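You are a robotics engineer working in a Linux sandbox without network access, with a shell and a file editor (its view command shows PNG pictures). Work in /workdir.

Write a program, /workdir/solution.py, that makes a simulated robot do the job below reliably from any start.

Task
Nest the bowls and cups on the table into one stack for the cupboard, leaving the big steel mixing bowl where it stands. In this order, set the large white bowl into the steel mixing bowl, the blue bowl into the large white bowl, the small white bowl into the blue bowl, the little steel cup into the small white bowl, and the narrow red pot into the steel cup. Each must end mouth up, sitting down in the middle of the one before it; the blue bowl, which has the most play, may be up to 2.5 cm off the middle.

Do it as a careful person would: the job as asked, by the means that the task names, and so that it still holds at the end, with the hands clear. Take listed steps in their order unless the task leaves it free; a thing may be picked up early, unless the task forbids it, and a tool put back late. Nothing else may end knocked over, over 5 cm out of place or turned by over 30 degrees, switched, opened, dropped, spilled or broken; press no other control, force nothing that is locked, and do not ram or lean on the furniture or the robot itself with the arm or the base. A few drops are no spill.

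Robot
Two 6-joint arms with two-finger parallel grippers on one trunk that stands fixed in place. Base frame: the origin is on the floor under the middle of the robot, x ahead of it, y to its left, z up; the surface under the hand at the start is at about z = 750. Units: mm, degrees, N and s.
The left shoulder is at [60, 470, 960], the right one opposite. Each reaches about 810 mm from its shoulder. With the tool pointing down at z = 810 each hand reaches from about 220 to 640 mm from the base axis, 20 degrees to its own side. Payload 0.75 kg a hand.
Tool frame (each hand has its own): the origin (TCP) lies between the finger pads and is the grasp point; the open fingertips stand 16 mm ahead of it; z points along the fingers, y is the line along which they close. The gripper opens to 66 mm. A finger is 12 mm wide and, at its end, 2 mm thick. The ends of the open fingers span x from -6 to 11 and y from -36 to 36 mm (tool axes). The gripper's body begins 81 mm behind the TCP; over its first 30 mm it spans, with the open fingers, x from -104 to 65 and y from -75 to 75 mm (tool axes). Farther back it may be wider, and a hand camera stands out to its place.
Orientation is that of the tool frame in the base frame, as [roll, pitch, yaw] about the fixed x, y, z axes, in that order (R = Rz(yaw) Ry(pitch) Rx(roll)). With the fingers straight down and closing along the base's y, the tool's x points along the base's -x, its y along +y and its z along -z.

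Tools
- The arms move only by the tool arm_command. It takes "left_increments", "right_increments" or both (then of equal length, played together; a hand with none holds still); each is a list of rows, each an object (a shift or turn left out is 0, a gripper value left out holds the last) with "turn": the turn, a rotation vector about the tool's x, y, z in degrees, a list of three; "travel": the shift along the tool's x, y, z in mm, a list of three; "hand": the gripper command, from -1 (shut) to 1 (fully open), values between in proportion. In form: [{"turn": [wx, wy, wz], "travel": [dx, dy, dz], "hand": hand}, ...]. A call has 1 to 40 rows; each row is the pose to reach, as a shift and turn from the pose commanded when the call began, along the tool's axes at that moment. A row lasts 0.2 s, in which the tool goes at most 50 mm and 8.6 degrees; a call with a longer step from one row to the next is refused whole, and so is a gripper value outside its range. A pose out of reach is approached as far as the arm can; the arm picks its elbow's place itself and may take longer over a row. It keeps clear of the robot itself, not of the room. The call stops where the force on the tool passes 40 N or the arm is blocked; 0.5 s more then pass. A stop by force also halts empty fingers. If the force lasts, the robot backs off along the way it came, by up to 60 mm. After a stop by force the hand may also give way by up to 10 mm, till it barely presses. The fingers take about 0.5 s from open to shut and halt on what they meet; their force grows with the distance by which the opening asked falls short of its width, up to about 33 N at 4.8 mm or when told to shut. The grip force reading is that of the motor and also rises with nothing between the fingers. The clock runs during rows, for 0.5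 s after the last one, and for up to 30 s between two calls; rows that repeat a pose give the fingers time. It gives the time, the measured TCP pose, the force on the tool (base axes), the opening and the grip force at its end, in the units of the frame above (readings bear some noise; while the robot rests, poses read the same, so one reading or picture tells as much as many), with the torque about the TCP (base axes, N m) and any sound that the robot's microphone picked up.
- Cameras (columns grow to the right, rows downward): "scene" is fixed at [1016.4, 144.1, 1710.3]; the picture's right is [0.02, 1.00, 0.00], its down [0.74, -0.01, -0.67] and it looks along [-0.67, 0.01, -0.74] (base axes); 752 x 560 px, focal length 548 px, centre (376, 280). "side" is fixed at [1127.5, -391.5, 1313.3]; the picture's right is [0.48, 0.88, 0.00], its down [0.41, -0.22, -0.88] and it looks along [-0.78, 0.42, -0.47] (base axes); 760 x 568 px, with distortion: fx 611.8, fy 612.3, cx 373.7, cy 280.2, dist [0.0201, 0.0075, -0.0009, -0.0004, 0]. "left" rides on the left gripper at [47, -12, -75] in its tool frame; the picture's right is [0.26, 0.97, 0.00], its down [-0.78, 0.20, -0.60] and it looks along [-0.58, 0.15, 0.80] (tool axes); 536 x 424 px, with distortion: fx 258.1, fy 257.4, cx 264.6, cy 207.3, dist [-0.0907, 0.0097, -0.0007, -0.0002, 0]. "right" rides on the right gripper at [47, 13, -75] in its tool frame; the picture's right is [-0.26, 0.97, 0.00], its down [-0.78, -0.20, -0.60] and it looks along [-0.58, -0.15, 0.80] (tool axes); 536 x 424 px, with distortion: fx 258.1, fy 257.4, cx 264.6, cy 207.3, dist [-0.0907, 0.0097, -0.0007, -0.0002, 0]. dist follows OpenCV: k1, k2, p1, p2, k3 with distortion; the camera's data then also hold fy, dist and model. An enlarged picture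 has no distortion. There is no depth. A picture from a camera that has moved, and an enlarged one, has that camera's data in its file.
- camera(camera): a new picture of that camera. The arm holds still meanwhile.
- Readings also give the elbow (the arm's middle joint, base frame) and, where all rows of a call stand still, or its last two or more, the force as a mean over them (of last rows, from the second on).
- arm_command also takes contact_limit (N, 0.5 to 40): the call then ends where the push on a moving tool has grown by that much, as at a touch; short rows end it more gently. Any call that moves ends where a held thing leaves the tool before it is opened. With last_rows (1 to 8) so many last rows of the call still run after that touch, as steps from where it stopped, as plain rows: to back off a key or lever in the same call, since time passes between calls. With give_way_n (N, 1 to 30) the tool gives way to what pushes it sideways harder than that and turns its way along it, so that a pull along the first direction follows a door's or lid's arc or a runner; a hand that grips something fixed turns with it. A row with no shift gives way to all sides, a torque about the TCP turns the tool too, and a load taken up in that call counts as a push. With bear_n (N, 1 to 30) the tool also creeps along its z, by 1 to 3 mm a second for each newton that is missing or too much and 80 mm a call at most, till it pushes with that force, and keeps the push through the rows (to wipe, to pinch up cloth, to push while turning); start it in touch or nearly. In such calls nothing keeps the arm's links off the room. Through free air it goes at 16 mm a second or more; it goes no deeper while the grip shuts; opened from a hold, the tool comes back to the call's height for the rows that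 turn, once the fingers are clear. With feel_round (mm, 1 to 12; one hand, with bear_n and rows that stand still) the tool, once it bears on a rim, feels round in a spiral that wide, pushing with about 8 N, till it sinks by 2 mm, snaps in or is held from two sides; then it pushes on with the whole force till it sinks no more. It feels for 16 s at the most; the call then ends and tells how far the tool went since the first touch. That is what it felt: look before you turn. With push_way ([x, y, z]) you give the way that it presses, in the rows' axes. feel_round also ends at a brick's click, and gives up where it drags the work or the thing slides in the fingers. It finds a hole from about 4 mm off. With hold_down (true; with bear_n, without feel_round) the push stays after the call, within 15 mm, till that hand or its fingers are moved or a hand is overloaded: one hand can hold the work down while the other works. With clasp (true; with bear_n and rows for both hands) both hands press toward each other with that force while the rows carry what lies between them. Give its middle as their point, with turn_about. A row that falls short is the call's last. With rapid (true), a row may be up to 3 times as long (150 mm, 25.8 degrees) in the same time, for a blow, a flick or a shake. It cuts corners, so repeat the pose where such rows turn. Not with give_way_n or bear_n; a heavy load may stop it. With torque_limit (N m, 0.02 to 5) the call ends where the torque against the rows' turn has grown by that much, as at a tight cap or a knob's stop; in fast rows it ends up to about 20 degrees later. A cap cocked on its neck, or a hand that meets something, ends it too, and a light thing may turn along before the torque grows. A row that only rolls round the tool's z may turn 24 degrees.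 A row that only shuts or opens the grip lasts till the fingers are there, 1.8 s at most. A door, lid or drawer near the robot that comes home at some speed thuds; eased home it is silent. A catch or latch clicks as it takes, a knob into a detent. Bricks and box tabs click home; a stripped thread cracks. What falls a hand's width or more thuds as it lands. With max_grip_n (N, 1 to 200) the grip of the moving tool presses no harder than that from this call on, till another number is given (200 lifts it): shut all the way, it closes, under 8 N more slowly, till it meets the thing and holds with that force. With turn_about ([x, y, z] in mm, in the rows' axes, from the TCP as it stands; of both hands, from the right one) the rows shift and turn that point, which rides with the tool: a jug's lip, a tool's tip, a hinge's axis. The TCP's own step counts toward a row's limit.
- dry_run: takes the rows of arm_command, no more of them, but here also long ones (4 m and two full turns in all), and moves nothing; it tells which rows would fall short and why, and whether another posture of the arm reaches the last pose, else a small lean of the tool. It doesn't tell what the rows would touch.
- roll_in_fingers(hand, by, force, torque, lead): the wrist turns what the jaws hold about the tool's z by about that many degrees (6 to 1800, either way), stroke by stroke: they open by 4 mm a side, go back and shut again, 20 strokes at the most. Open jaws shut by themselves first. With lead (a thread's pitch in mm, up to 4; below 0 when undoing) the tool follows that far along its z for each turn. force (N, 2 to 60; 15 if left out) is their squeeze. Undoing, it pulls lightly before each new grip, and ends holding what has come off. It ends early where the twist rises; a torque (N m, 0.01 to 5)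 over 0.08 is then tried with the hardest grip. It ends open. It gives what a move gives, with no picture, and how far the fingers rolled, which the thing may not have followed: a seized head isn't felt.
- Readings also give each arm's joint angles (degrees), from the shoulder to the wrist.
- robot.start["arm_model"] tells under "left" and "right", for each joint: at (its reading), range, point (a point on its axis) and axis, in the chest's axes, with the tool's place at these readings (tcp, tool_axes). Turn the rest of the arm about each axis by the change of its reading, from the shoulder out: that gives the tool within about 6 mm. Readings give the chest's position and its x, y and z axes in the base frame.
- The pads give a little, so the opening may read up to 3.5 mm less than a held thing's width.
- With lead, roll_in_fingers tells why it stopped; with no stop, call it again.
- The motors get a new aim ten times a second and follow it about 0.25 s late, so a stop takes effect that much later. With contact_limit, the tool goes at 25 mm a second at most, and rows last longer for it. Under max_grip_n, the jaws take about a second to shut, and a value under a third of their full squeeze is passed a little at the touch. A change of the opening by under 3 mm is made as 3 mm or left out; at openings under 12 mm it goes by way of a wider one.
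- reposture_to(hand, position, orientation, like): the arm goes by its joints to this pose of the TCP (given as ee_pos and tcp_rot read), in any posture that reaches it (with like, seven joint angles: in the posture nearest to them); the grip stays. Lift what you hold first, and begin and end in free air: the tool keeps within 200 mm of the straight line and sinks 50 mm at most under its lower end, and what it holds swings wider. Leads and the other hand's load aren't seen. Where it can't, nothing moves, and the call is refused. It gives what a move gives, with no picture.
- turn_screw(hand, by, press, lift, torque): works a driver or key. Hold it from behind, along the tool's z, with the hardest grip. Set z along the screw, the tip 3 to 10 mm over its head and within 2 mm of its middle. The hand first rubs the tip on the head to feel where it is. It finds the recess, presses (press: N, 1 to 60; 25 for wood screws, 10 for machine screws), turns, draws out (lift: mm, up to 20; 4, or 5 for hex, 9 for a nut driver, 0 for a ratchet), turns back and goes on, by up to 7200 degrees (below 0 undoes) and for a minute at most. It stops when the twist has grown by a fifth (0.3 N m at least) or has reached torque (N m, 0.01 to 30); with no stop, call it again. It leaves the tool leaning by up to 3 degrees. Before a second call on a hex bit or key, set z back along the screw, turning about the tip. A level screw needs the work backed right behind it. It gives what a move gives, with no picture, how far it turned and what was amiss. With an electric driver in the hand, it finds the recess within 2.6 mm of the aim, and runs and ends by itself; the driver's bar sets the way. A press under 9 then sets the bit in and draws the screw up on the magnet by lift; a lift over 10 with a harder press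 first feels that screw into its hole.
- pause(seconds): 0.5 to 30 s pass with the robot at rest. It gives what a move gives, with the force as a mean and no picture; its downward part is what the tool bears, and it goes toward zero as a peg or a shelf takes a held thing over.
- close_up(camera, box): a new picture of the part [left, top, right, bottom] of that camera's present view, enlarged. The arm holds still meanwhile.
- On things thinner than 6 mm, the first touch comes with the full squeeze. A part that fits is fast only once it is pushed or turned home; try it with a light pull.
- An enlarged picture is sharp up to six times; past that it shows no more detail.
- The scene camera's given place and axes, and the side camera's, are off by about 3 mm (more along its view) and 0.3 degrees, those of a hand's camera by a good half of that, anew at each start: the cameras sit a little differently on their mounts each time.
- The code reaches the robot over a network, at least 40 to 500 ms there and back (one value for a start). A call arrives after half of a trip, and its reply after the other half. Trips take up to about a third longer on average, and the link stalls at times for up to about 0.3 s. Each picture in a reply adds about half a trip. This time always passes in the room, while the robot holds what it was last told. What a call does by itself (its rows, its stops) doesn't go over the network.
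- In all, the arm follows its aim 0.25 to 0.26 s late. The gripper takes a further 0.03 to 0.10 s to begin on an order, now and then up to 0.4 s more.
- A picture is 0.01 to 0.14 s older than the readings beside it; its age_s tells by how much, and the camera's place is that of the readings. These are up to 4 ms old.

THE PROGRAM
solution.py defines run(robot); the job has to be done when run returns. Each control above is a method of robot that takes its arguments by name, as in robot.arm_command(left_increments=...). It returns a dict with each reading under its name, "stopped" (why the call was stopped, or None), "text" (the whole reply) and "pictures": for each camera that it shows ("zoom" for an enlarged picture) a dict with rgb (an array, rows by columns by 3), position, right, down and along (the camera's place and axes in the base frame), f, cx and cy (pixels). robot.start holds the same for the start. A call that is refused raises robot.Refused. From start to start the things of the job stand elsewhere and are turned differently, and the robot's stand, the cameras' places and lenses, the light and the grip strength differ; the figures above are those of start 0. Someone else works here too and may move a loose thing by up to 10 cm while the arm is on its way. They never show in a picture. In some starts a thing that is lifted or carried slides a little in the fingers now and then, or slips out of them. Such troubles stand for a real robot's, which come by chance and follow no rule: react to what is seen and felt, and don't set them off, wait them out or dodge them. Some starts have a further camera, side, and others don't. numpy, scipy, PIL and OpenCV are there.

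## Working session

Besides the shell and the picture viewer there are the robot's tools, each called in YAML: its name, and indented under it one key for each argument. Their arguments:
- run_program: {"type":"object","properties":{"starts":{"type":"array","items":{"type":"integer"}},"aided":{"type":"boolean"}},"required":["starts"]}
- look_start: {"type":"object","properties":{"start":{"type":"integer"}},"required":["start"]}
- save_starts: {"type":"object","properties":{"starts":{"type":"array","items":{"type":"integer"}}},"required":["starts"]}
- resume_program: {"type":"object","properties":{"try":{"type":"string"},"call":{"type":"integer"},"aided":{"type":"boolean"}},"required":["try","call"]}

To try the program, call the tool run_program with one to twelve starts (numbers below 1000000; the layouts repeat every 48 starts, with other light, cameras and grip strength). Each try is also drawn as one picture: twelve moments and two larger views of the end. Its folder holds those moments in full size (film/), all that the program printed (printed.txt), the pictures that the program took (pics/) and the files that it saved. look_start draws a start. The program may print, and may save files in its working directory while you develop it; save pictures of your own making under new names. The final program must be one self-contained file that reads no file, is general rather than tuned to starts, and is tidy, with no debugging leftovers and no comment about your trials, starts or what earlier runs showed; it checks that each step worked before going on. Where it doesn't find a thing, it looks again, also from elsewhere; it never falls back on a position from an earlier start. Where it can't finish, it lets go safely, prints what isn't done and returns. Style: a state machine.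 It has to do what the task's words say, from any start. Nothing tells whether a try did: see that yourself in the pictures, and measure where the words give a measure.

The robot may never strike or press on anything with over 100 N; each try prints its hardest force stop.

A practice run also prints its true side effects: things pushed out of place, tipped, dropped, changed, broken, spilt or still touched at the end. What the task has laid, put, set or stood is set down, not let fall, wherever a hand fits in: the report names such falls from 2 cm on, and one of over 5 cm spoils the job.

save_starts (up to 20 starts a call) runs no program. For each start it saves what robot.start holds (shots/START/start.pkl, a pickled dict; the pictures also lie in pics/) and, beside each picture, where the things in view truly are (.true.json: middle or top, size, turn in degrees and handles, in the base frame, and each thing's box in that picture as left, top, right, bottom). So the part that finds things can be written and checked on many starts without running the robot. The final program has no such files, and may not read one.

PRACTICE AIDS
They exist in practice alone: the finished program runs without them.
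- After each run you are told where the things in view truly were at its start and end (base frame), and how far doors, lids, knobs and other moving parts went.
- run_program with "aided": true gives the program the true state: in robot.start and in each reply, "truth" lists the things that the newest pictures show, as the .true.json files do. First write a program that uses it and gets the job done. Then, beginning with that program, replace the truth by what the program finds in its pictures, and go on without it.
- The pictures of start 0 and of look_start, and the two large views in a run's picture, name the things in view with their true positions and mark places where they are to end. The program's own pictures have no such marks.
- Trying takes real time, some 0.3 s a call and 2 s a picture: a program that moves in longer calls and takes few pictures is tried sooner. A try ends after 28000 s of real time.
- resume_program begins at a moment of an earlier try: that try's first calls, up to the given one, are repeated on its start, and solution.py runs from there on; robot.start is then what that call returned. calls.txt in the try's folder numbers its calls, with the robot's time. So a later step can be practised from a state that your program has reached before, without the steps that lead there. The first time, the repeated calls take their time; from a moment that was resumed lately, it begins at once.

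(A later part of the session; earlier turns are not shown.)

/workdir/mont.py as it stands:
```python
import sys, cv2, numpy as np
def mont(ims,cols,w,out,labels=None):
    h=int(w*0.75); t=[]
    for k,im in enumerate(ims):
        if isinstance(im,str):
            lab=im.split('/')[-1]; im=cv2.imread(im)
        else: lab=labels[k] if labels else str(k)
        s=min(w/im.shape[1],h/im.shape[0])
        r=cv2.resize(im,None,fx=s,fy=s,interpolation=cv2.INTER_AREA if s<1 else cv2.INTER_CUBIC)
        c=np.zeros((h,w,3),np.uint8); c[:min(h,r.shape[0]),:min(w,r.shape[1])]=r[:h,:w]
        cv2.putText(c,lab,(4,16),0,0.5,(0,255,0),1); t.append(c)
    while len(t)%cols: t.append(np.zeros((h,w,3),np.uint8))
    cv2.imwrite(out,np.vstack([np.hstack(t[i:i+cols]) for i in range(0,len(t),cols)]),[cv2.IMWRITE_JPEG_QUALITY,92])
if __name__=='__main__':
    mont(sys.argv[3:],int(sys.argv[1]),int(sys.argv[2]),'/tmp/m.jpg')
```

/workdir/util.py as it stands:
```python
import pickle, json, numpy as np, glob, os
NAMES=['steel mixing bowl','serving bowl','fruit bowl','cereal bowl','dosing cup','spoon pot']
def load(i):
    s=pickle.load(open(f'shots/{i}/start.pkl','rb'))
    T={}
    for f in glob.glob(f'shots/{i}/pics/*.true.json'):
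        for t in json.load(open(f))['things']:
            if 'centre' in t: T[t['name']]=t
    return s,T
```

View /tmp/m.jpg

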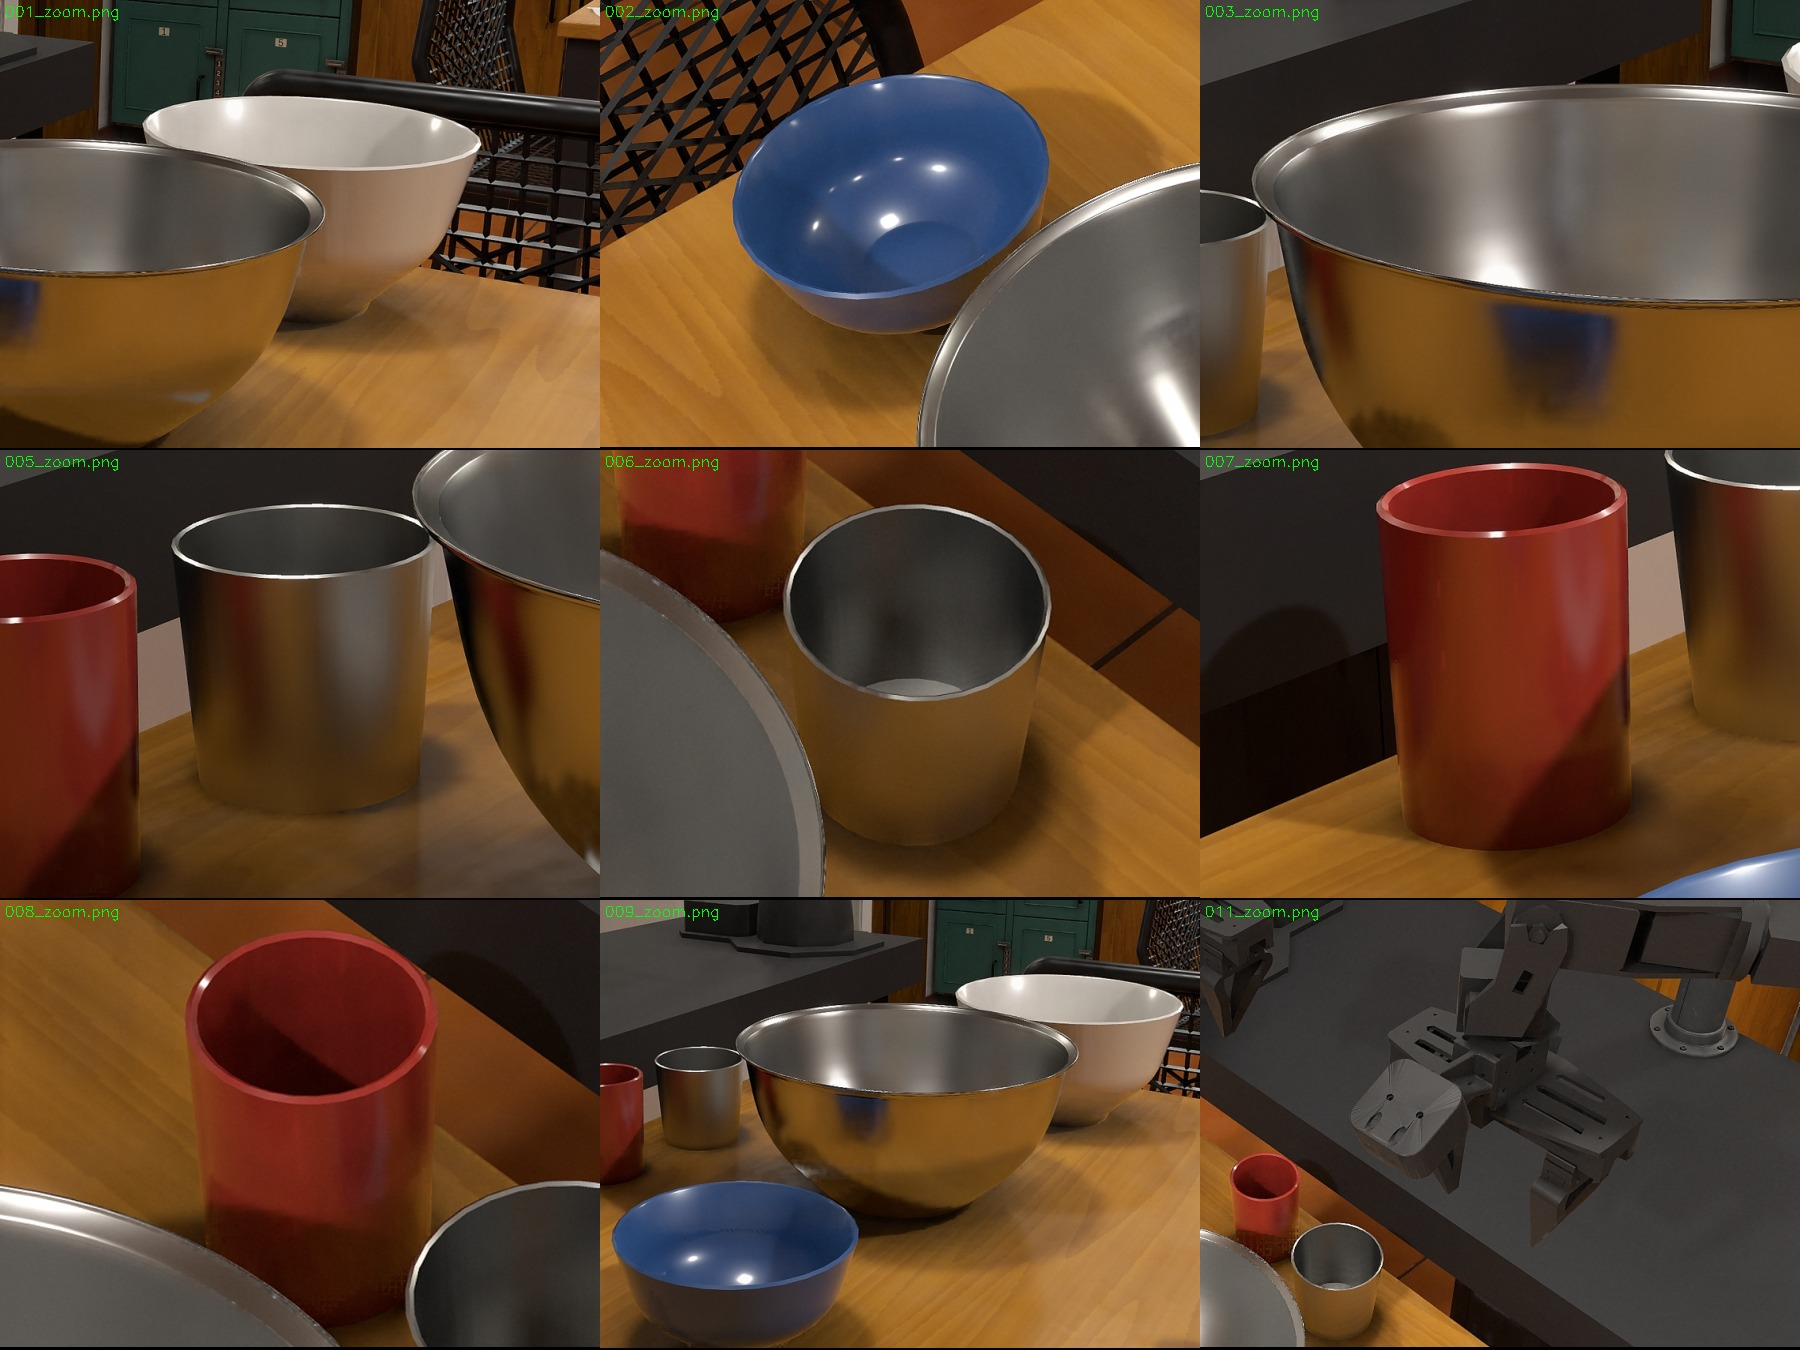

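```bash
cd /workdir && cat >> util.py <<'E'
import cv2
def loadpic(path):
    p=json.load(open(path[:-4]+'.json'))
    for k in ('position','right','down','along','dist'):
        if k in p: p[k]=np.array(p[k],float)
    p['rgb']=cv2.imread(path)[:,:,::-1].copy()
    return p
def proj(p,X):
    d=np.asarray(X,float)-p['position']
    z=d@p['along']; x=d@p['right']/z; y=d@p['down']/z
    if 'dist' in p:
        k1,k2,p1,p2,k3=p['dist']; r2=x*x+y*y; k=1+k1*r2+k2*r2*r2
        x,y=x*k+2*p1*x*y+p2*(r2+2*x*x),y*k+p1*(r2+2*y*y)+2*p2*x*y
    return np.stack([p['cx']+p['f']*x,p['cy']+p.get('fy',p['f'])*y],-1)
E
cat > prof.py <<'E'
from util import *
from mont import mont
s,T=load(4)
def draw(f,name,prof,sh=(0,0)):
    p=loadpic(f'runs/004_start4/pics/{f}_zoom.png'); im=p['rgb'][:,:,::-1].copy()
    c=np.array(T[name]['centre']); a=np.linspace(0,2*np.pi,90)
    for r,z in prof:
        uv=proj(p,np.c_[c[0]+r*np.cos(a),c[1]+r*np.sin(a),a*0+750+z])+sh
        for q in uv: cv2.circle(im,(int(q[0]*16),int(q[1]*16)),12,(0,255,0),-1,cv2.LINE_AA,4)
    return im
ims=[draw('001','serving bowl',[(100,116),(45,0)]),draw('009','fruit bowl',[(68.5,71),(30,0)]),draw('005','dosing cup',[(38,75),(34,0)]),draw('007','spoon pot',[(30.5,85),(29,0)]),draw('010','steel mixing bowl',[(128,125),(50,4)]),draw('004','cereal bowl',[(61,69),(24,11)])]
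mont(ims,3,660,'/tmp/m.jpg')
E
python3 prof.py
```

```text
(no output)
```

View /tmp/m.jpg

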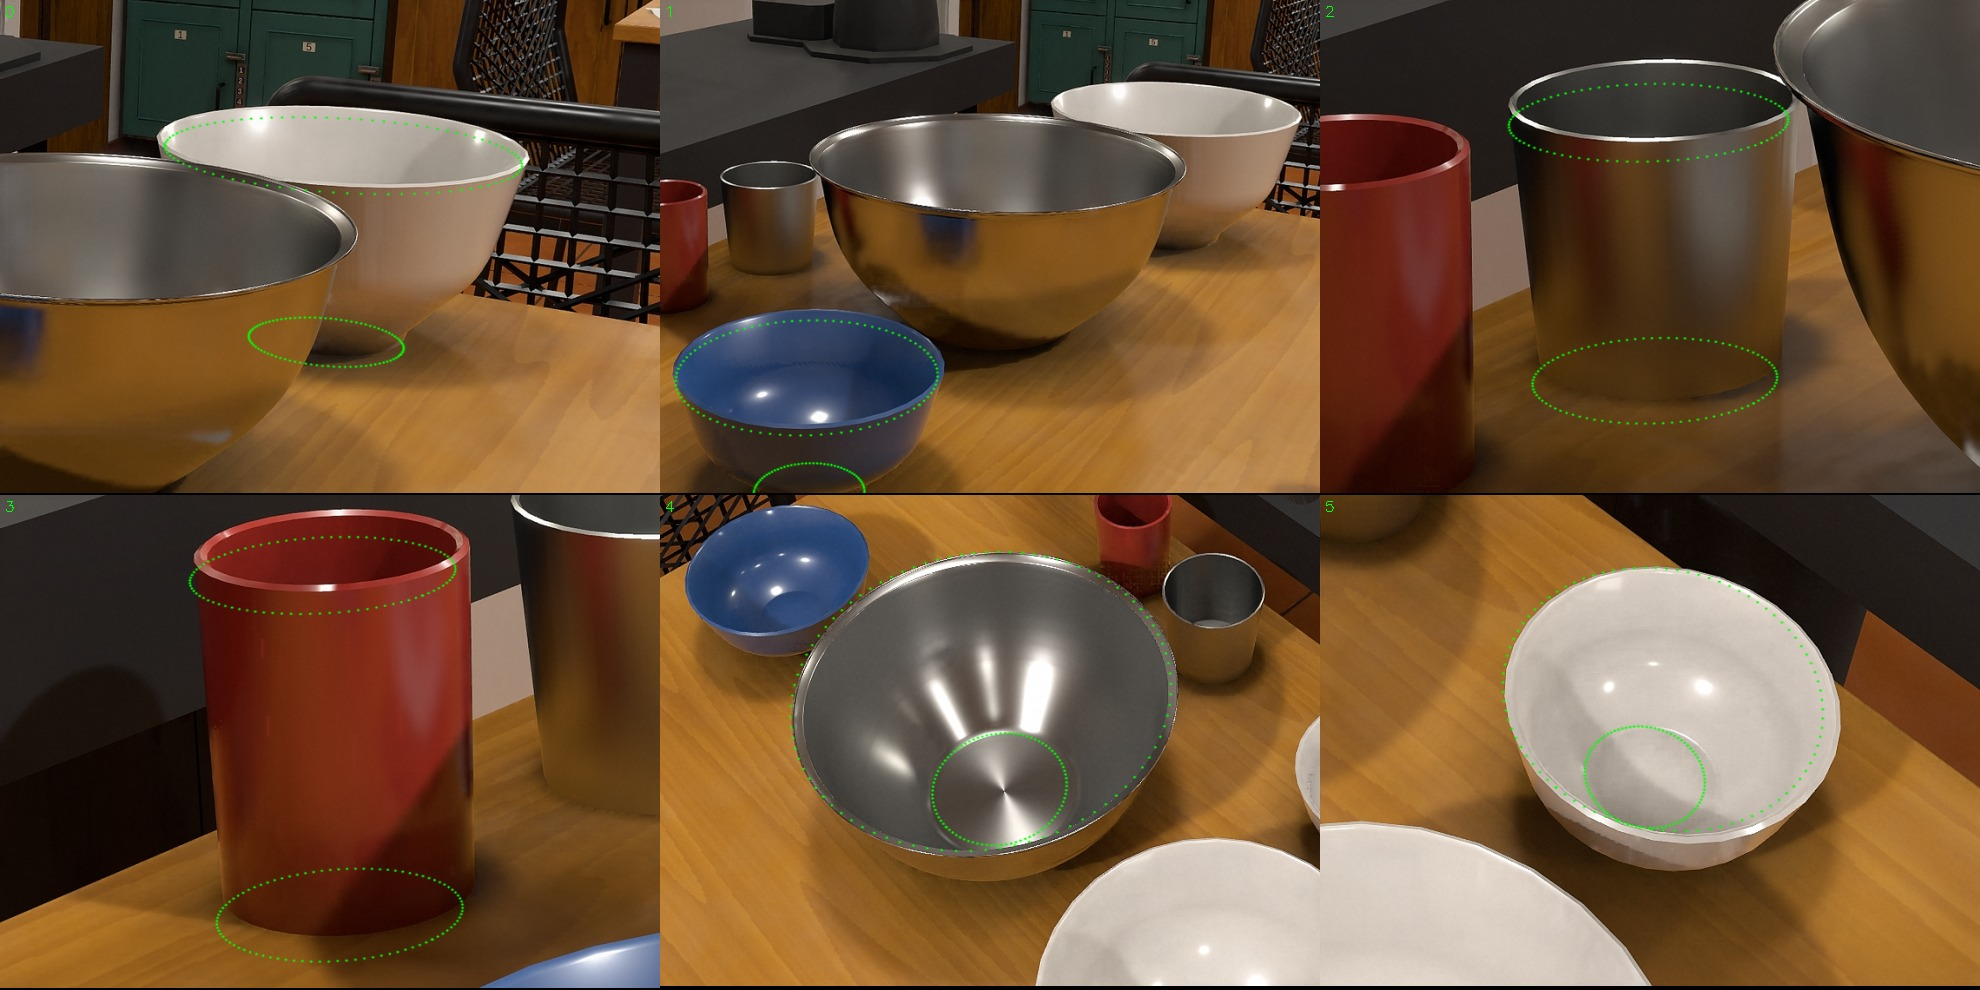

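```bash
cd /workdir
python3 - <<'E'
from util import *
s,T=load(0)
m=s['arm_model']['left']
P=np.array(m['point']); print([np.linalg.norm(P[i+1]-P[i]) for i in range(6)], np.linalg.norm(P[5]-m['tcp']), np.linalg.norm(P[5]-P[3]))
# shelf corners: triangulate from scene & side
def ray(p,uv):
    d=p['along']+p['right']*(uv[0]-p['cx'])/p['f']+p['down']*(uv[1]-p['cy'])/p['f']; return p['position'],d/np.linalg.norm(d)
def tri(rs):
    A=sum(np.eye(3)-np.outer(d,d) for o,d in rs); b=sum((np.eye(3)-np.outer(d,d))@o for o,d in rs); return np.linalg.solve(A,b)
print(tri([ray(s['pictures']['scene'],(574,257)),ray(s['pictures']['side'],(556,196))]))
print(tri([ray(s['pictures']['scene'],(571,275)),ray(s['pictures']['side'],(555,222))]))
print('chair',tri([ray(s['pictures']['scene'],(540,336)),ray(s['pictures']['side'],(587,238))]))
for uv in [(103,293),(452,293),(489,558),(30,558)]:
    o,d=ray(s['pictures']['scene'],uv); print(o+d*(750-o[2])/d[2])
E
cat > lib0.py <<'E'
import numpy as np, pickle, time
from scipy.spatial.transform import Rotation as Rot
np.set_printoptions(precision=1,suppress=True,linewidth=200)
def pose(R,p):
    T=np.eye(4); T[:3,:3]=R; T[:3,3]=p; return T
def shift(T,d):
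    T=T.copy(); T[:3,3]+=d; return T
SH={'left':np.array([60,470,960.]),'right':np.array([60,-470,960.])}
class Log:
    def __init__(s,robot):
        s.r=robot; s.start=robot.start; s.Refused=robot.Refused; s.f=open('log.pkl','wb'); s.tag=''
        pickle.dump(('start','',{},robot.start),s.f)
    def __getattr__(s,n):
        def call(**k):
            o=getattr(s.r,n)(**k); pickle.dump((n,s.tag,k,o),s.f); s.f.flush(); return o
        return call
class Arm:
    def __init__(s,robot,h):
        s.r=robot; s.h=h; s.take(robot.start); s.cmd=s.T.copy(); s.cmd[:3,:3]=np.diag([-1.,1,-1])
    def take(s,o):
        h=s.h; s.o=o
        s.T=pose(Rot.from_euler('xyz',o[h+'_tcp_rot'],degrees=True).as_matrix(),o[h+'_ee_pos'])
        s.gap=o[h+'_finger_gap']; s.F=np.array(o[h+'_contact_force']); s.q=np.array(o[h+'_joint angles'])
    def show(s,tag):
        o=s.o; h=s.h
        print(f"{o['clock']:6.1f} {h[0]} {tag:10s}",s.T[:3,3],'err',s.T[:3,3]-s.cmd[:3,3],Rot.from_matrix(s.T[:3,:3]@s.cmd[:3,:3].T).as_rotvec(degrees=True),'F',s.F,o.get(h+'_mean force',''),'gap',s.gap,o[h+'_finger_force'],'q',s.q[[0,1,3,4,5,6]].round(),o['stopped'] or '')
    def move(s,T,v=30,w=7,hold=0,gap=None,tag='',**k):
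        D=np.linalg.inv(s.cmd)@T; rv=Rot.from_matrix(D[:3,:3]).as_rotvec(degrees=True)
        n=int(max(1,np.ceil(np.linalg.norm(D[:3,3])/v),np.ceil(np.linalg.norm(rv)/w)))
        rows=[{'travel':(D[:3,3]*min(1,(i+1)/n)).tolist(),'turn':(rv*min(1,(i+1)/n)).tolist()} for i in range(n+hold)]
        if gap is not None: rows[0]['hand']=gap/33-1
        o=s.r.arm_command(**{s.h+'_increments':rows},**k); s.take(o); s.cmd=T.copy(); s.show(tag)
        if o['stopped']: s.cmd=s.T.copy(); print(o['text'][:400])
def grasp(c,R,psi,alpha,beta,sign,depth):
    u=np.array([np.cos(psi),np.sin(psi),0]); a=np.radians(alpha); up=np.array([0,0,1.])
    z=-np.cos(a)*up-np.sin(a)*u; y=sign*(-np.cos(a)*u+np.sin(a)*up); x=np.cross(y,z)
    M=np.c_[x,y,z]@Rot.from_euler('y',beta,degrees=True).as_matrix()
    return pose(M,np.array(c)+R*u+z*depth-16*M[:,2])
def truth(o): return {t['name']:t for t in o['truth'] if 'centre' in t}
def zoom(robot,cam,X,r):
    p=robot.start['pictures'][cam]; d=np.asarray(X,float)-p['position']; z=d@p['along']; k=p['f']/z
    u,v=p['cx']+k*(d@p['right']),p['cy']+k*(d@p['down']); H,W=p['rgb'].shape[:2]
    try: return robot.close_up(camera=cam,box=[int(max(0,u-r*k)),int(max(0,v-r*k)),int(min(W,u+r*k)),int(min(H,v+r*k))])
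    except robot.Refused as e: print(e); return robot.camera(camera=cam)
E
cat > exp1.py <<'E'
def run(robot):
    robot=Log(robot)
    A={h:Arm(robot,h) for h in ('left','right')}
    for h,sg in (('left',1),('right',-1)):
        A[h].move(pose(np.diag([-1.,1,-1]),[330,400*sg,1080]),tag='park')
    floor=754
    for n,h,R,H,fl,al,dep in [('serving bowl','left',98,116,11,15,28),('fruit bowl','right',67,71,11,15,18),('cereal bowl','left',60,69,11,15,13),('dosing cup','right',37,75,4,3,16),('spoon pot','right',29.5,85,4,2,12)]:
        a=A[h]; sg=1 if h=='left' else -1
        def look(tag,side=True):
            robot.tag=n+':'+tag
            robot.camera(camera=h)
            if side: zoom(robot,'side',a.T[:3,3],170)
            T=truth(robot.camera(camera='scene')); print('   ',tag,T.get(n)); return T
        T=truth(robot.camera(camera='scene'))
        c=np.array(T[n]['centre']); c[2]=750+H
        d=SH[h]-c; G=grasp(c,R,np.arctan2(d[1],d[0]),al,0,sg,dep)
        a.move(shift(G,[0,0,140]),tag='high',gap=66); look('high',False)
        a.move(shift(G,-G[:3,2]*(dep+25)),tag='hover',gap=36,hold=3); look('hover',False)
        a.move(G,v=10,tag='down',hold=3); look('down')
        a.move(G,gap=0,tag='shut',hold=3); look('shut')
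        L=shift(G,[0,0,30]); a.move(L,v=10,tag='lift',hold=3); look('lift')
        L=shift(G,[0,0,170]); a.move(L,v=20,tag='up',hold=3)
        c=np.array(T['steel mixing bowl']['centre']); c[2]=floor+H
        d=SH[h]-c; G=grasp(c,R,np.arctan2(d[1],d[0]),al,0,sg,dep)
        a.move(shift(G,[0,0,920-floor]),v=20,tag='over',hold=3); T=look('over')
        e=np.array(T['steel mixing bowl']['centre'])-T[n]['centre']; e[2]=0; G=shift(G,e)
        a.move(shift(G,[0,0,30]),v=10,tag='in',hold=3); T=look('in')
        e=np.array(T['steel mixing bowl']['centre'])-T[n]['centre']; e[2]=floor+30-T[n]['foot_top_z'][0]; G=shift(G,e)
        a.move(G,v=5,tag='set',hold=3); look('set')
        a.move(G,gap=16,tag='open',hold=3); look('open')
        a.move(shift(G,-G[:3,2]*50),v=10,tag='out'); look('out',False)
        a.move(shift(a.cmd,[0,0,100]),tag='up'); T=look('after',False)
        floor=T[n]['foot_top_z'][0]+fl
        a.move(pose(np.diag([-1.,1,-1]),[330,400*sg,1080]),tag='park')
E
cat lib0.py exp1.py > solution.py
```

```text
[np.float64(48.0), np.float64(0.0), np.float64(305.8915330636009), np.float64(200.0388712225701), np.float64(99.94813655091329), np.float64(104.68452607716192)] 199.75885462226697 299.9869997183211
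[172.39684411 600.8576396  836.47614097]
[166.87073869 614.12177455 769.24632263]
chair [388.97023022 475.06352069 842.34226534]
[ 184.03604415 -470.16645104  750.        ]
[198.92713204 334.59623396 750.        ]
[763.06923678 331.74051666 750.        ]
[ 749.32531886 -411.02538275  750.        ]
```

run_program:
  starts: [9]
  aided: true

```text
start 9: the program crashed; ended at 23 s after 22 calls; force stops 0; side effects: serving bowl is still touched; picture: runs/005_start9/film.png
truly, at the start (base frame, mm): serving bowl middle [520.0, 260.0, 808.0], turned -90.0 degrees; mixing bowl top [480.0, 0.0, 754.0], turned -90.0 degrees; fruit bowl middle [500.0, -250.0, 786.0], turned -90.0 degrees; serving bowl top [520.0, 260.0, 761.0], turned -90.0 degrees; cereal bowl middle [253.0, 183.0, 785.0], turned -13.0 degrees; fruit bowl top [500.0, -250.0, 761.0], turned -90.0 degrees; dosing cup middle [239.0, 39.0, 788.0], turned 169.0 degrees; bowl top [253.0, 183.0, 761.0], turned -13.0 degrees; spoon pot middle [245.0, -330.0, 793.0], turned 64.0 degrees; grinder cup top [239.0, 39.0, 754.0], turned 169.0 degrees; steel mixing bowl middle [480.0, 0.0, 812.0], turned -90.0 degrees
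truly, at the end (base frame, mm): serving bowl middle [513.0, 277.0, 929.0], turned -81.0 degrees; mixing bowl top [480.0, 0.0, 754.0], turned -90.0 degrees; fruit bowl middle [500.0, -250.0, 786.0], turned -90.0 degrees; serving bowl top [502.0, 280.0, 884.0], turned -81.0 degrees; cereal bowl middle [253.0, 183.0, 785.0], turned -13.0 degrees; fruit bowl top [500.0, -250.0, 761.0], turned -90.0 degrees; dosing cup middle [239.0, 39.0, 788.0], turned 169.0 degrees; spoon pot middle [245.0, -330.0, 793.0], turned 64.0 degrees; grinder cup top [239.0, 39.0, 754.0], turned 169.0 degrees; steel mixing bowl middle [480.0, 0.0, 812.0], turned -90.0 degrees
   2.5 l park       [ 334.1  397.6 1077.2] err [ 4.1 -2.4 -2.8] [ 0.1  1.  -0.1] F [13.2 -3.3  4.7]  gap 66.0 0.1 q [ 15. -14. 101.   0.  93.  15.] 
   4.9 r park       [ 333.2 -398.  1078.2] err [ 3.2  2.  -1.8] [-0.   1.1 -0. ] F [11.7  4.1  5.1]  gap 66.0 0.1 q [ 15. -14. 101.   0.  93.  14.] 
   9.2 l high       [430.3 302.5 997.2] err [-3.4  3.1  2.8] [0.2 0.5 0.1] F [-12.    5.9  -3.2]  gap 66.0 0.1 q [ 24.   1. 102.  -0.  62. -90.] 
    high {'name': 'serving bowl', 'centre': [520.0, 260.0, 808.0], 'size': [210.0, 200.0, 116.0], 'yaw': -90.0, 'tilt': 0, 'foot_top_z': [750.0, 866.0]}
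  11.6 l hover      [421.1 305.9 913.2] err [-0.1  0.8  7.6] [-0.3 -0.3  0.1] F [1.8 0.4 7.2] [0.87, -0.16, 6.56] gap 36.0 0.1 q [ 24.   4. 115.   0.  45. -90.] 
    hover {'name': 'serving bowl', 'centre': [520.0, 260.0, 808.0], 'size': [210.0, 200.0, 116.0], 'yaw': -90.0, 'tilt': 0, 'foot_top_z': [750.0, 866.0]}
  14.6 l down       [433.3 300.1 860.2] err [-0.4  0.7  5.8] [-0.2 -0.1  0.1] F [ 0.5 -0.6  5.4] [0.53, 0.18, 5.89] gap 36.0 0.1 q [ 24.  12. 116.   0.  36. -90.] 
    down {'name': 'serving bowl', 'centre': [520.0, 260.0, 808.0], 'size': [210.0, 200.0, 116.0], 'yaw': -90.0, 'tilt': 0, 'foot_top_z': [750.0, 866.0]}
  17.0 l shut       [432.6 297.7 860.3] err [-1.1 -1.7  5.9] [-0.3 -0.2 -0.8] F [-2.6 -1.6  4.3] [-1.8, -0.47, 5.55] gap 3.6 33.4 q [ 25.  12. 116.   0.  36. -91.] 
    shut {'name': 'serving bowl', 'centre': [525.0, 264.0, 811.0], 'size': [210.0, 200.0, 116.0], 'yaw': -84.0, 'tilt': 3, 'foot_top_z': [745.0, 876.0]}
  19.6 l lift       [426.3 300.9 869.6] err [ -7.4   1.5 -14.8] [ 1.   2.5 -0.6] F [  1.3  -1.3 -13.3] [1.6, -1.4, -13.48] gap 3.6 33.0 q [ 25.  12. 115.   0.  42. -91.] 
    lift {'name': 'serving bowl', 'centre': [516.0, 272.0, 812.0], 'size': [210.0, 200.0, 116.0], 'yaw': -82.0, 'tilt': 5, 'foot_top_z': [745.0, 878.0]}
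  23.2 l up         [ 431.4  299.2 1002.8] err [ -2.3  -0.2 -21.6] [ 1.3  3.7 -0.1] F [  2.7  -2.7 -15.3] [3.21, -2.22, -15.14] gap 5.0 33.2 q [ 24.   3.  98.   0.  68. -90.] 
Traceback (most recent call last):
  File "solution.py", line 67, in run
    c=np.array(T['steel mixing bowl']['centre']); c[2]=floor+H
               ~^^^^^^^^^^^^^^^^^^^^^
KeyError: 'steel mixing bowl'
```

```bash
cd /workdir && python3 - <<'E'
s=open('lib0.py').read()
s=s.replace("def truth(o): return {t['name']:t for t in o['truth'] if 'centre' in t}","TR={}\ndef truth(o):\n    TR.update({t['name']:t for t in o['truth'] if 'centre' in t}); return dict(TR)")
open('lib0.py','w').write(s)
s=open('exp1.py').read()
s=s.replace("            robot.camera(camera=h)","            truth(robot.camera(camera=h))").replace("if side: zoom(robot,'side',a.T[:3,3],170)","if side: truth(zoom(robot,'side',a.T[:3,3],170))")
s=s.replace("print('   ',tag,T.get(n))","print('        ',T[n]['centre'],'tilt',T[n]['tilt'],T[n]['foot_top_z'])").replace("e[2]=floor+30-T[n]['foot_top_z'][0]","e[2]=floor+H/2+30-T[n]['centre'][2]").replace("920-floor","950-floor").replace("[0,0,170]","[0,0,200]")
open('exp1.py','w').write(s)
E
cat lib0.py exp1.py > solution.py
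```

```text
(no output)
```

run_program:
  starts: [9]
  aided: true

```text
start 9: the program crashed; ended at 24 s after 22 calls; force stops 0; side effects: serving bowl is still touched; picture: runs/006_start9/film.png
truly, at the start (base frame, mm): serving bowl middle [520.0, 260.0, 808.0], turned -90.0 degrees; mixing bowl top [480.0, 0.0, 754.0], turned -90.0 degrees; fruit bowl middle [500.0, -250.0, 786.0], turned -90.0 degrees; serving bowl top [520.0, 260.0, 761.0], turned -90.0 degrees; cereal bowl middle [253.0, 183.0, 785.0], turned -13.0 degrees; fruit bowl top [500.0, -250.0, 761.0], turned -90.0 degrees; dosing cup middle [239.0, 39.0, 788.0], turned 169.0 degrees; bowl top [253.0, 183.0, 761.0], turned -13.0 degrees; spoon pot middle [245.0, -330.0, 793.0], turned 64.0 degrees; grinder cup top [239.0, 39.0, 754.0], turned 169.0 degrees; steel mixing bowl middle [480.0, 0.0, 812.0], turned -90.0 degrees
truly, at the end (base frame, mm): serving bowl middle [515.0, 276.0, 959.0], turned -81.0 degrees; mixing bowl top [480.0, 0.0, 754.0], turned -90.0 degrees; fruit bowl middle [500.0, -250.0, 786.0], turned -90.0 degrees; serving bowl top [504.0, 279.0, 913.0], turned -81.0 degrees; cereal bowl middle [253.0, 183.0, 785.0], turned -13.0 degrees; fruit bowl top [500.0, -250.0, 761.0], turned -90.0 degrees; dosing cup middle [239.0, 39.0, 788.0], turned 169.0 degrees; spoon pot middle [245.0, -330.0, 793.0], turned 64.0 degrees; grinder cup top [239.0, 39.0, 754.0], turned 169.0 degrees; steel mixing bowl middle [480.0, 0.0, 812.0], turned -90.0 degrees
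   2.5 l park       [ 334.3  397.5 1077.2] err [ 4.3 -2.5 -2.8] [ 0.1  1.  -0.1] F [13.3 -3.3  4.7]  gap 66.0 0.1 q [ 15. -14. 101.   0.  93.  15.] 
   4.9 r park       [ 333.3 -398.  1078.2] err [ 3.3  2.  -1.8] [-0.   1.1 -0. ] F [11.7  4.1  5.1]  gap 66.0 0.1 q [ 15. -14. 101.   0.  93.  14.] 
   9.3 l high       [430.2 302.6 997.1] err [-3.5  3.2  2.7] [0.2 0.6 0.3] F [-11.9   6.2  -3.1]  gap 66.0 0.1 q [ 24.   1. 102.   0.  62. -90.] 
         [520.0, 260.0, 808.0] tilt 0 [750.0, 866.0]
  11.6 l hover      [420.6 305.6 912.9] err [-0.6  0.5  7.3] [-0.4 -0.1 -0.1] F [1.  0.8 6.8] [0.69, -0.16, 6.48] gap 36.0 0.1 q [ 24.   5. 115.   0.  45. -91.] 
         [520.0, 260.0, 808.0] tilt 0 [750.0, 866.0]
  14.6 l down       [433.4 299.6 861.3] err [-0.3  0.2  6.9] [-0.4 -0.1 -0.2] F [ 0.7 -1.8  6.7] [1.53, -0.99, 6.78] gap 36.0 0.1 q [ 24.  12. 116.   0.  36. -91.] 
         [520.0, 260.0, 808.0] tilt 0 [750.0, 866.0]
  17.0 l shut       [433.  297.8 861.2] err [-0.7 -1.6  6.8] [-0.  -0.3 -1. ] F [-2.8 -2.1  5. ] [-2.58, -0.5, 6.26] gap 3.6 33.4 q [ 25.  12. 116.   0.  36. -91.] 
         [525.0, 264.0, 810.0] tilt 3 [746.0, 875.0]
  19.6 l lift       [426.8 301.3 870.1] err [ -6.9   1.9 -14.3] [ 1.   2.4 -0.8] F [  2.   -2.1 -12.4] [1.71, -2.08, -13.1] gap 3.6 33.0 q [ 25.  12. 114.   0.  42. -91.] 
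         [516.0, 271.0, 812.0] tilt 5 [745.0, 878.0]
  23.4 l up         [ 433.6  298.5 1033. ] err [ -0.1  -0.9 -21.4] [ 1.3  3.6 -0.3] F [  2.4  -2.7 -14.7] [3.21, -2.21, -14.58] gap 5.0 33.2 q [ 24.   3.  93.   0.  74. -90.] 
Traceback (most recent call last):
  File "solution.py", line 69, in run
    c=np.array(T['steel mixing bowl']['centre']); c[2]=floor+H
               ~^^^^^^^^^^^^^^^^^^^^^
KeyError: 'steel mixing bowl'
```

```bash
cd /workdir && cat >> util.py <<'E'
def readlog(d):
    f=open(d+'/log.pkl','rb'); L=[]
    while True:
        try: L.append(pickle.load(f))
        except EOFError: return L
E
python3 -c "
from util import *
L=readlog('runs/006_start9')
for n,tag,k,o in L[:6]: print(n,[(t['name'],'centre' in t) for t in o['truth']])
print(L[-1][3]['truth'][0])
from mont import mont
P=[(tag,c,p) for n,tag,k,o in L[1:] for c,p in o['pictures'].items() if c!='scene']
mont([p['rgb'][:,:,::-1] for t,c,p in P],4,500,'/tmp/m.jpg',[t for t,c,p in P])
"
```

```text
start [('serving bowl', True), ('mixing bowl', False), ('fruit bowl', True), ('serving bowl', False), ('cereal bowl', True), ('fruit bowl', False), ('dosing cup', True), ('bowl', False), ('spoon pot', True), ('grinder cup', False), ('steel mixing bowl', True)]
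arm_command [('serving bowl', True), ('mixing bowl', False), ('fruit bowl', True), ('serving bowl', False), ('cereal bowl', True), ('fruit bowl', False), ('dosing cup', True), ('bowl', False), ('spoon pot', True), ('grinder cup', False), ('steel mixing bowl', True)]
arm_command [('serving bowl', True), ('mixing bowl', False), ('fruit bowl', True), ('serving bowl', False), ('cereal bowl', True), ('fruit bowl', False), ('dosing cup', True), ('bowl', False), ('spoon pot', True), ('grinder cup', False)]
camera [('serving bowl', True), ('mixing bowl', False), ('fruit bowl', True), ('serving bowl', False), ('cereal bowl', True), ('fruit bowl', False), ('dosing cup', True), ('bowl', False), ('spoon pot', True), ('grinder cup', False)]
arm_command [('serving bowl', True), ('mixing bowl', False), ('fruit bowl', True), ('serving bowl', False), ('cereal bowl', True), ('fruit bowl', False), ('dosing cup', True), ('bowl', False), ('spoon pot', True), ('grinder cup', False), ('steel mixing bowl', True)]
camera [('serving bowl', True), ('mixing bowl', False), ('fruit bowl', True), ('serving bowl', False), ('cereal bowl', True), ('fruit bowl', False), ('dosing cup', True), ('bowl', False), ('spoon pot', True), ('grinder cup', False), ('steel mixing bowl', True)]
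{'name': 'serving bowl', 'centre': [515.0, 276.0, 959.0], 'size': [210.0, 200.0, 116.0], 'yaw': -81.0, 'tilt': 14, 'foot_top_z': [870.0, 1047.0]}
```

View /tmp/m.jpg

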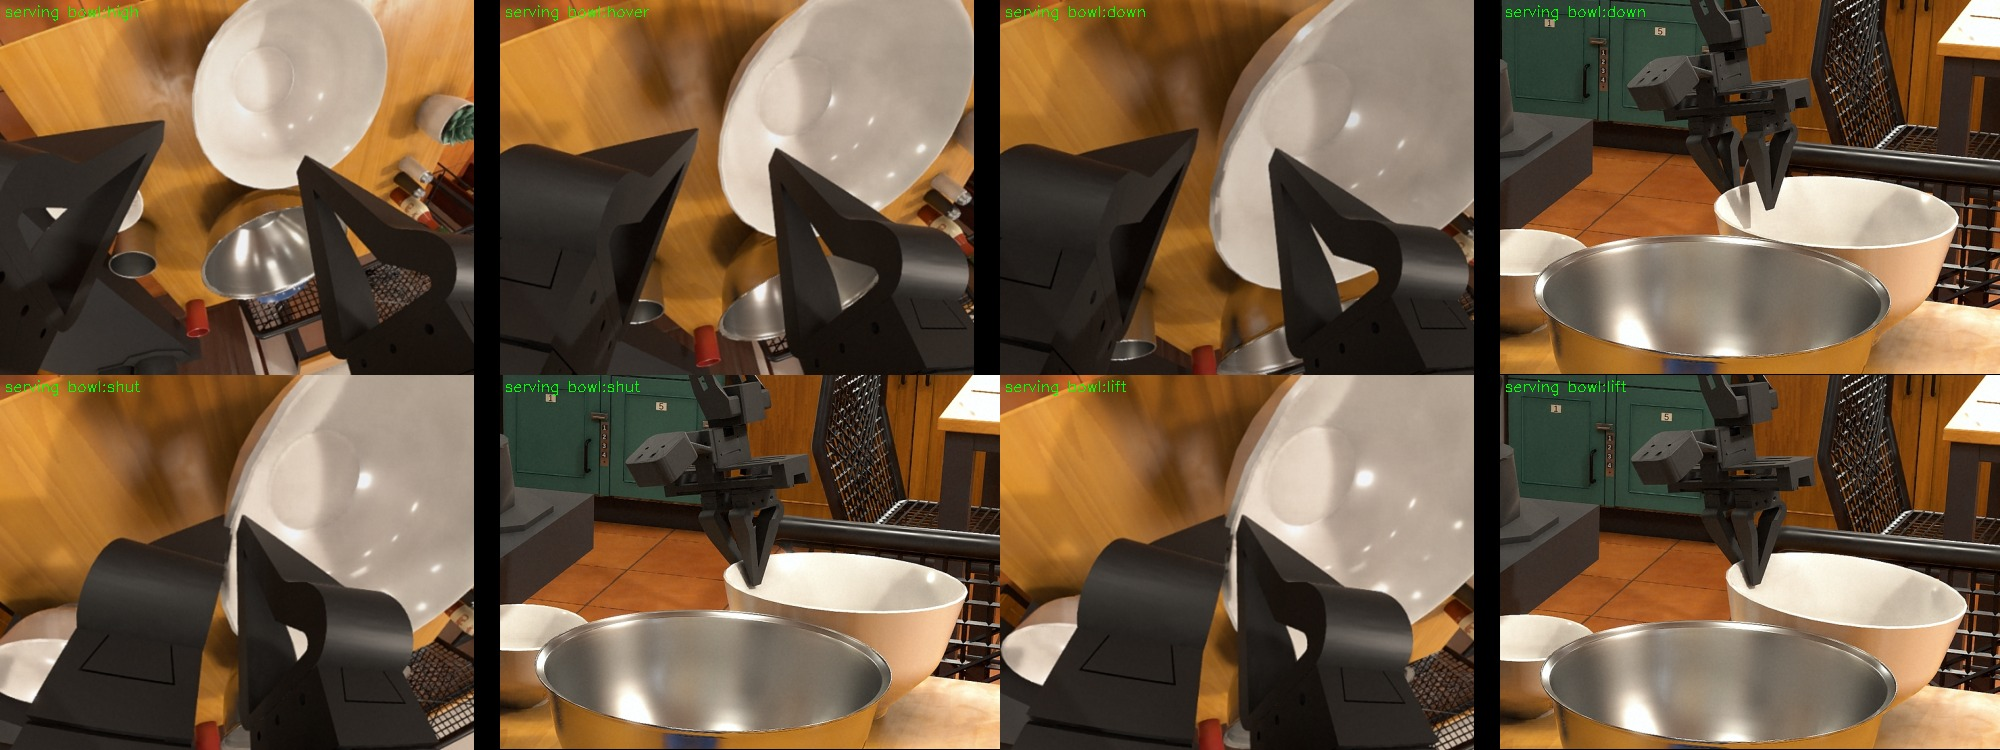

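```bash
cd /workdir && sed -i 's/^    floor=754/    floor=754; truth(robot.start)/' exp1.py && cat lib0.py exp1.py > solution.py
```

```text
(no output)
```

run_program:
  starts: [9]
  aided: true

```text
start 9: the program crashed; ended at 197 s after 199 calls; force stops 0; side effects: none; picture: runs/007_start9/film.png
truly, at the start (base frame, mm): serving bowl middle [520.0, 260.0, 808.0], turned -90.0 degrees; mixing bowl top [480.0, 0.0, 754.0], turned -90.0 degrees; fruit bowl middle [500.0, -250.0, 786.0], turned -90.0 degrees; serving bowl top [520.0, 260.0, 761.0], turned -90.0 degrees; cereal bowl middle [253.0, 183.0, 785.0], turned -13.0 degrees; fruit bowl top [500.0, -250.0, 761.0], turned -90.0 degrees; dosing cup middle [239.0, 39.0, 788.0], turned 169.0 degrees; bowl top [253.0, 183.0, 761.0], turned -13.0 degrees; spoon pot middle [245.0, -330.0, 793.0], turned 64.0 degrees; grinder cup top [239.0, 39.0, 754.0], turned 169.0 degrees; steel mixing bowl middle [480.0, 0.0, 812.0], turned -90.0 degrees
truly, at the end (base frame, mm): serving bowl middle [473.0, 0.0, 812.0], turned -105.0 degrees; mixing bowl top [480.0, 0.0, 754.0], turned -90.0 degrees; fruit bowl middle [480.0, 3.0, 801.0], turned -74.0 degrees; serving bowl top [473.0, 0.0, 765.0], turned -105.0 degrees; cereal bowl middle [482.0, 7.0, 811.0], turned 1.0 degrees; fruit bowl top [480.0, 3.0, 776.0], turned -74.0 degrees; dosing cup middle [482.0, 7.0, 832.0], turned 146.0 degrees; bowl top [482.0, 7.0, 787.0], turned 1.0 degrees; spoon pot middle [245.0, -330.0, 793.0], turned 64.0 degrees; grinder cup top [482.0, 7.0, 799.0], turned 146.0 degrees; steel mixing bowl middle [480.0, 0.0, 812.0], turned -90.0 degrees
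174.6 r park       [ 304.7 -403.6  980. ] err [ -25.3   -3.6 -100. ] [0.4 0.7 7.9] F [11.7  3.2  0.4]  gap 15.8 0.1 q [ 15. -17. 124.   0.  74.   7.] 
 179.3 r high       [ 188.7 -366.4  882.5] err [-32.7 -18.5 -96.5] [0.  0.4 6.7] F [8.5 4.7 1.5]  gap 66.0 0.1 q [ 38. -28. 152.   0.  54. -96.] 
         [245.0, -330.0, 793.0] tilt 0 [750.0, 835.0]
 180.8 r hover      [ 189.8 -364.6  861. ] err [-30.5 -15.9 -15. ] [ 0.7 -0.5  7.2] F [-0.4 -0.8  7.7]  gap 36.0 0.1 q [ 39. -24. 155.   0.  46. -96.] 
         [245.0, -330.0, 793.0] tilt 0 [750.0, 835.0]
 182.2 r down       [ 189.9 -364.3  855.6] err [-31.5 -16.4  16.6] [ 0.7 -0.5  7.2] F [-0.9  0.4  8.1]  gap 36.0 0.0 q [ 39. -23. 156.   0.  44. -96.] 
         [245.0, -330.0, 793.0] tilt 0 [750.0, 835.0]
 184.6 r shut       [ 189.9 -364.3  855.3] err [-31.5 -16.4  16.3] [ 0.7 -0.5  7.2] F [ 0.1 -0.2  7.8] [-0.27, 0.01, 8.13] gap 0.0 26.1 q [ 39. -23. 156.   0.  44. -96.] 
         [245.0, -330.0, 793.0] tilt 0 [750.0, 835.0]
 187.4 r lift       [ 184.9 -368.6  879. ] err [-36.5 -20.7  10. ] [-0.2  0.7  7.2] F [  1.8   0.4 -10.6] [2.65, 1.38, -10.8] gap 0.0 25.4 q [ 39. -28. 153.   0.  53. -96.] 
         [245.0, -330.0, 793.0] tilt 0 [750.0, 835.0]
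 191.2 r up         [ 188.  -367.6 1047.5] err [-33.4 -19.7   8.5] [-0.1  0.6  7.2] F [ 1.1  1.3 -8.2] [1.36, 1.85, -7.32] gap 0.0 25.4 q [ 38. -39. 126.   0.  92. -96.] 
 195.9 r over       [ 373.9  -35.3 1051.1] err [-86.4 -13.2  12.1] [-0.2  0.4  6.5] F [ -8.1 -12.7  -4.8]  gap 0.0 25.9 q [ 54.  47.  17.   0. 114. -90.] 
         [245.0, -330.0, 793.0] tilt 0 [750.0, 835.0]
Traceback (most recent call last):
  File "solution.py", line 73, in run
    a.move(shift(G,[0,0,30]),v=10,tag='in',hold=3); T=look('in')
    ~~~~~~^^^^^^^^^^^^^^^^^^^^^^^^^^^^^^^^^^^^^^^^
  File "solution.py", line 32, in move
    o=s.r.arm_command(**{s.h+'_increments':rows},**k); s.take(o); s.cmd=T.copy(); s.show(tag)
  File "solution.py", line 15, in call
    o=getattr(s.r,n)(**k); pickle.dump((n,s.tag,k,o),s.f); s.f.flush(); return o
Refused: the rows must be a list of 1 to 40 entries
```

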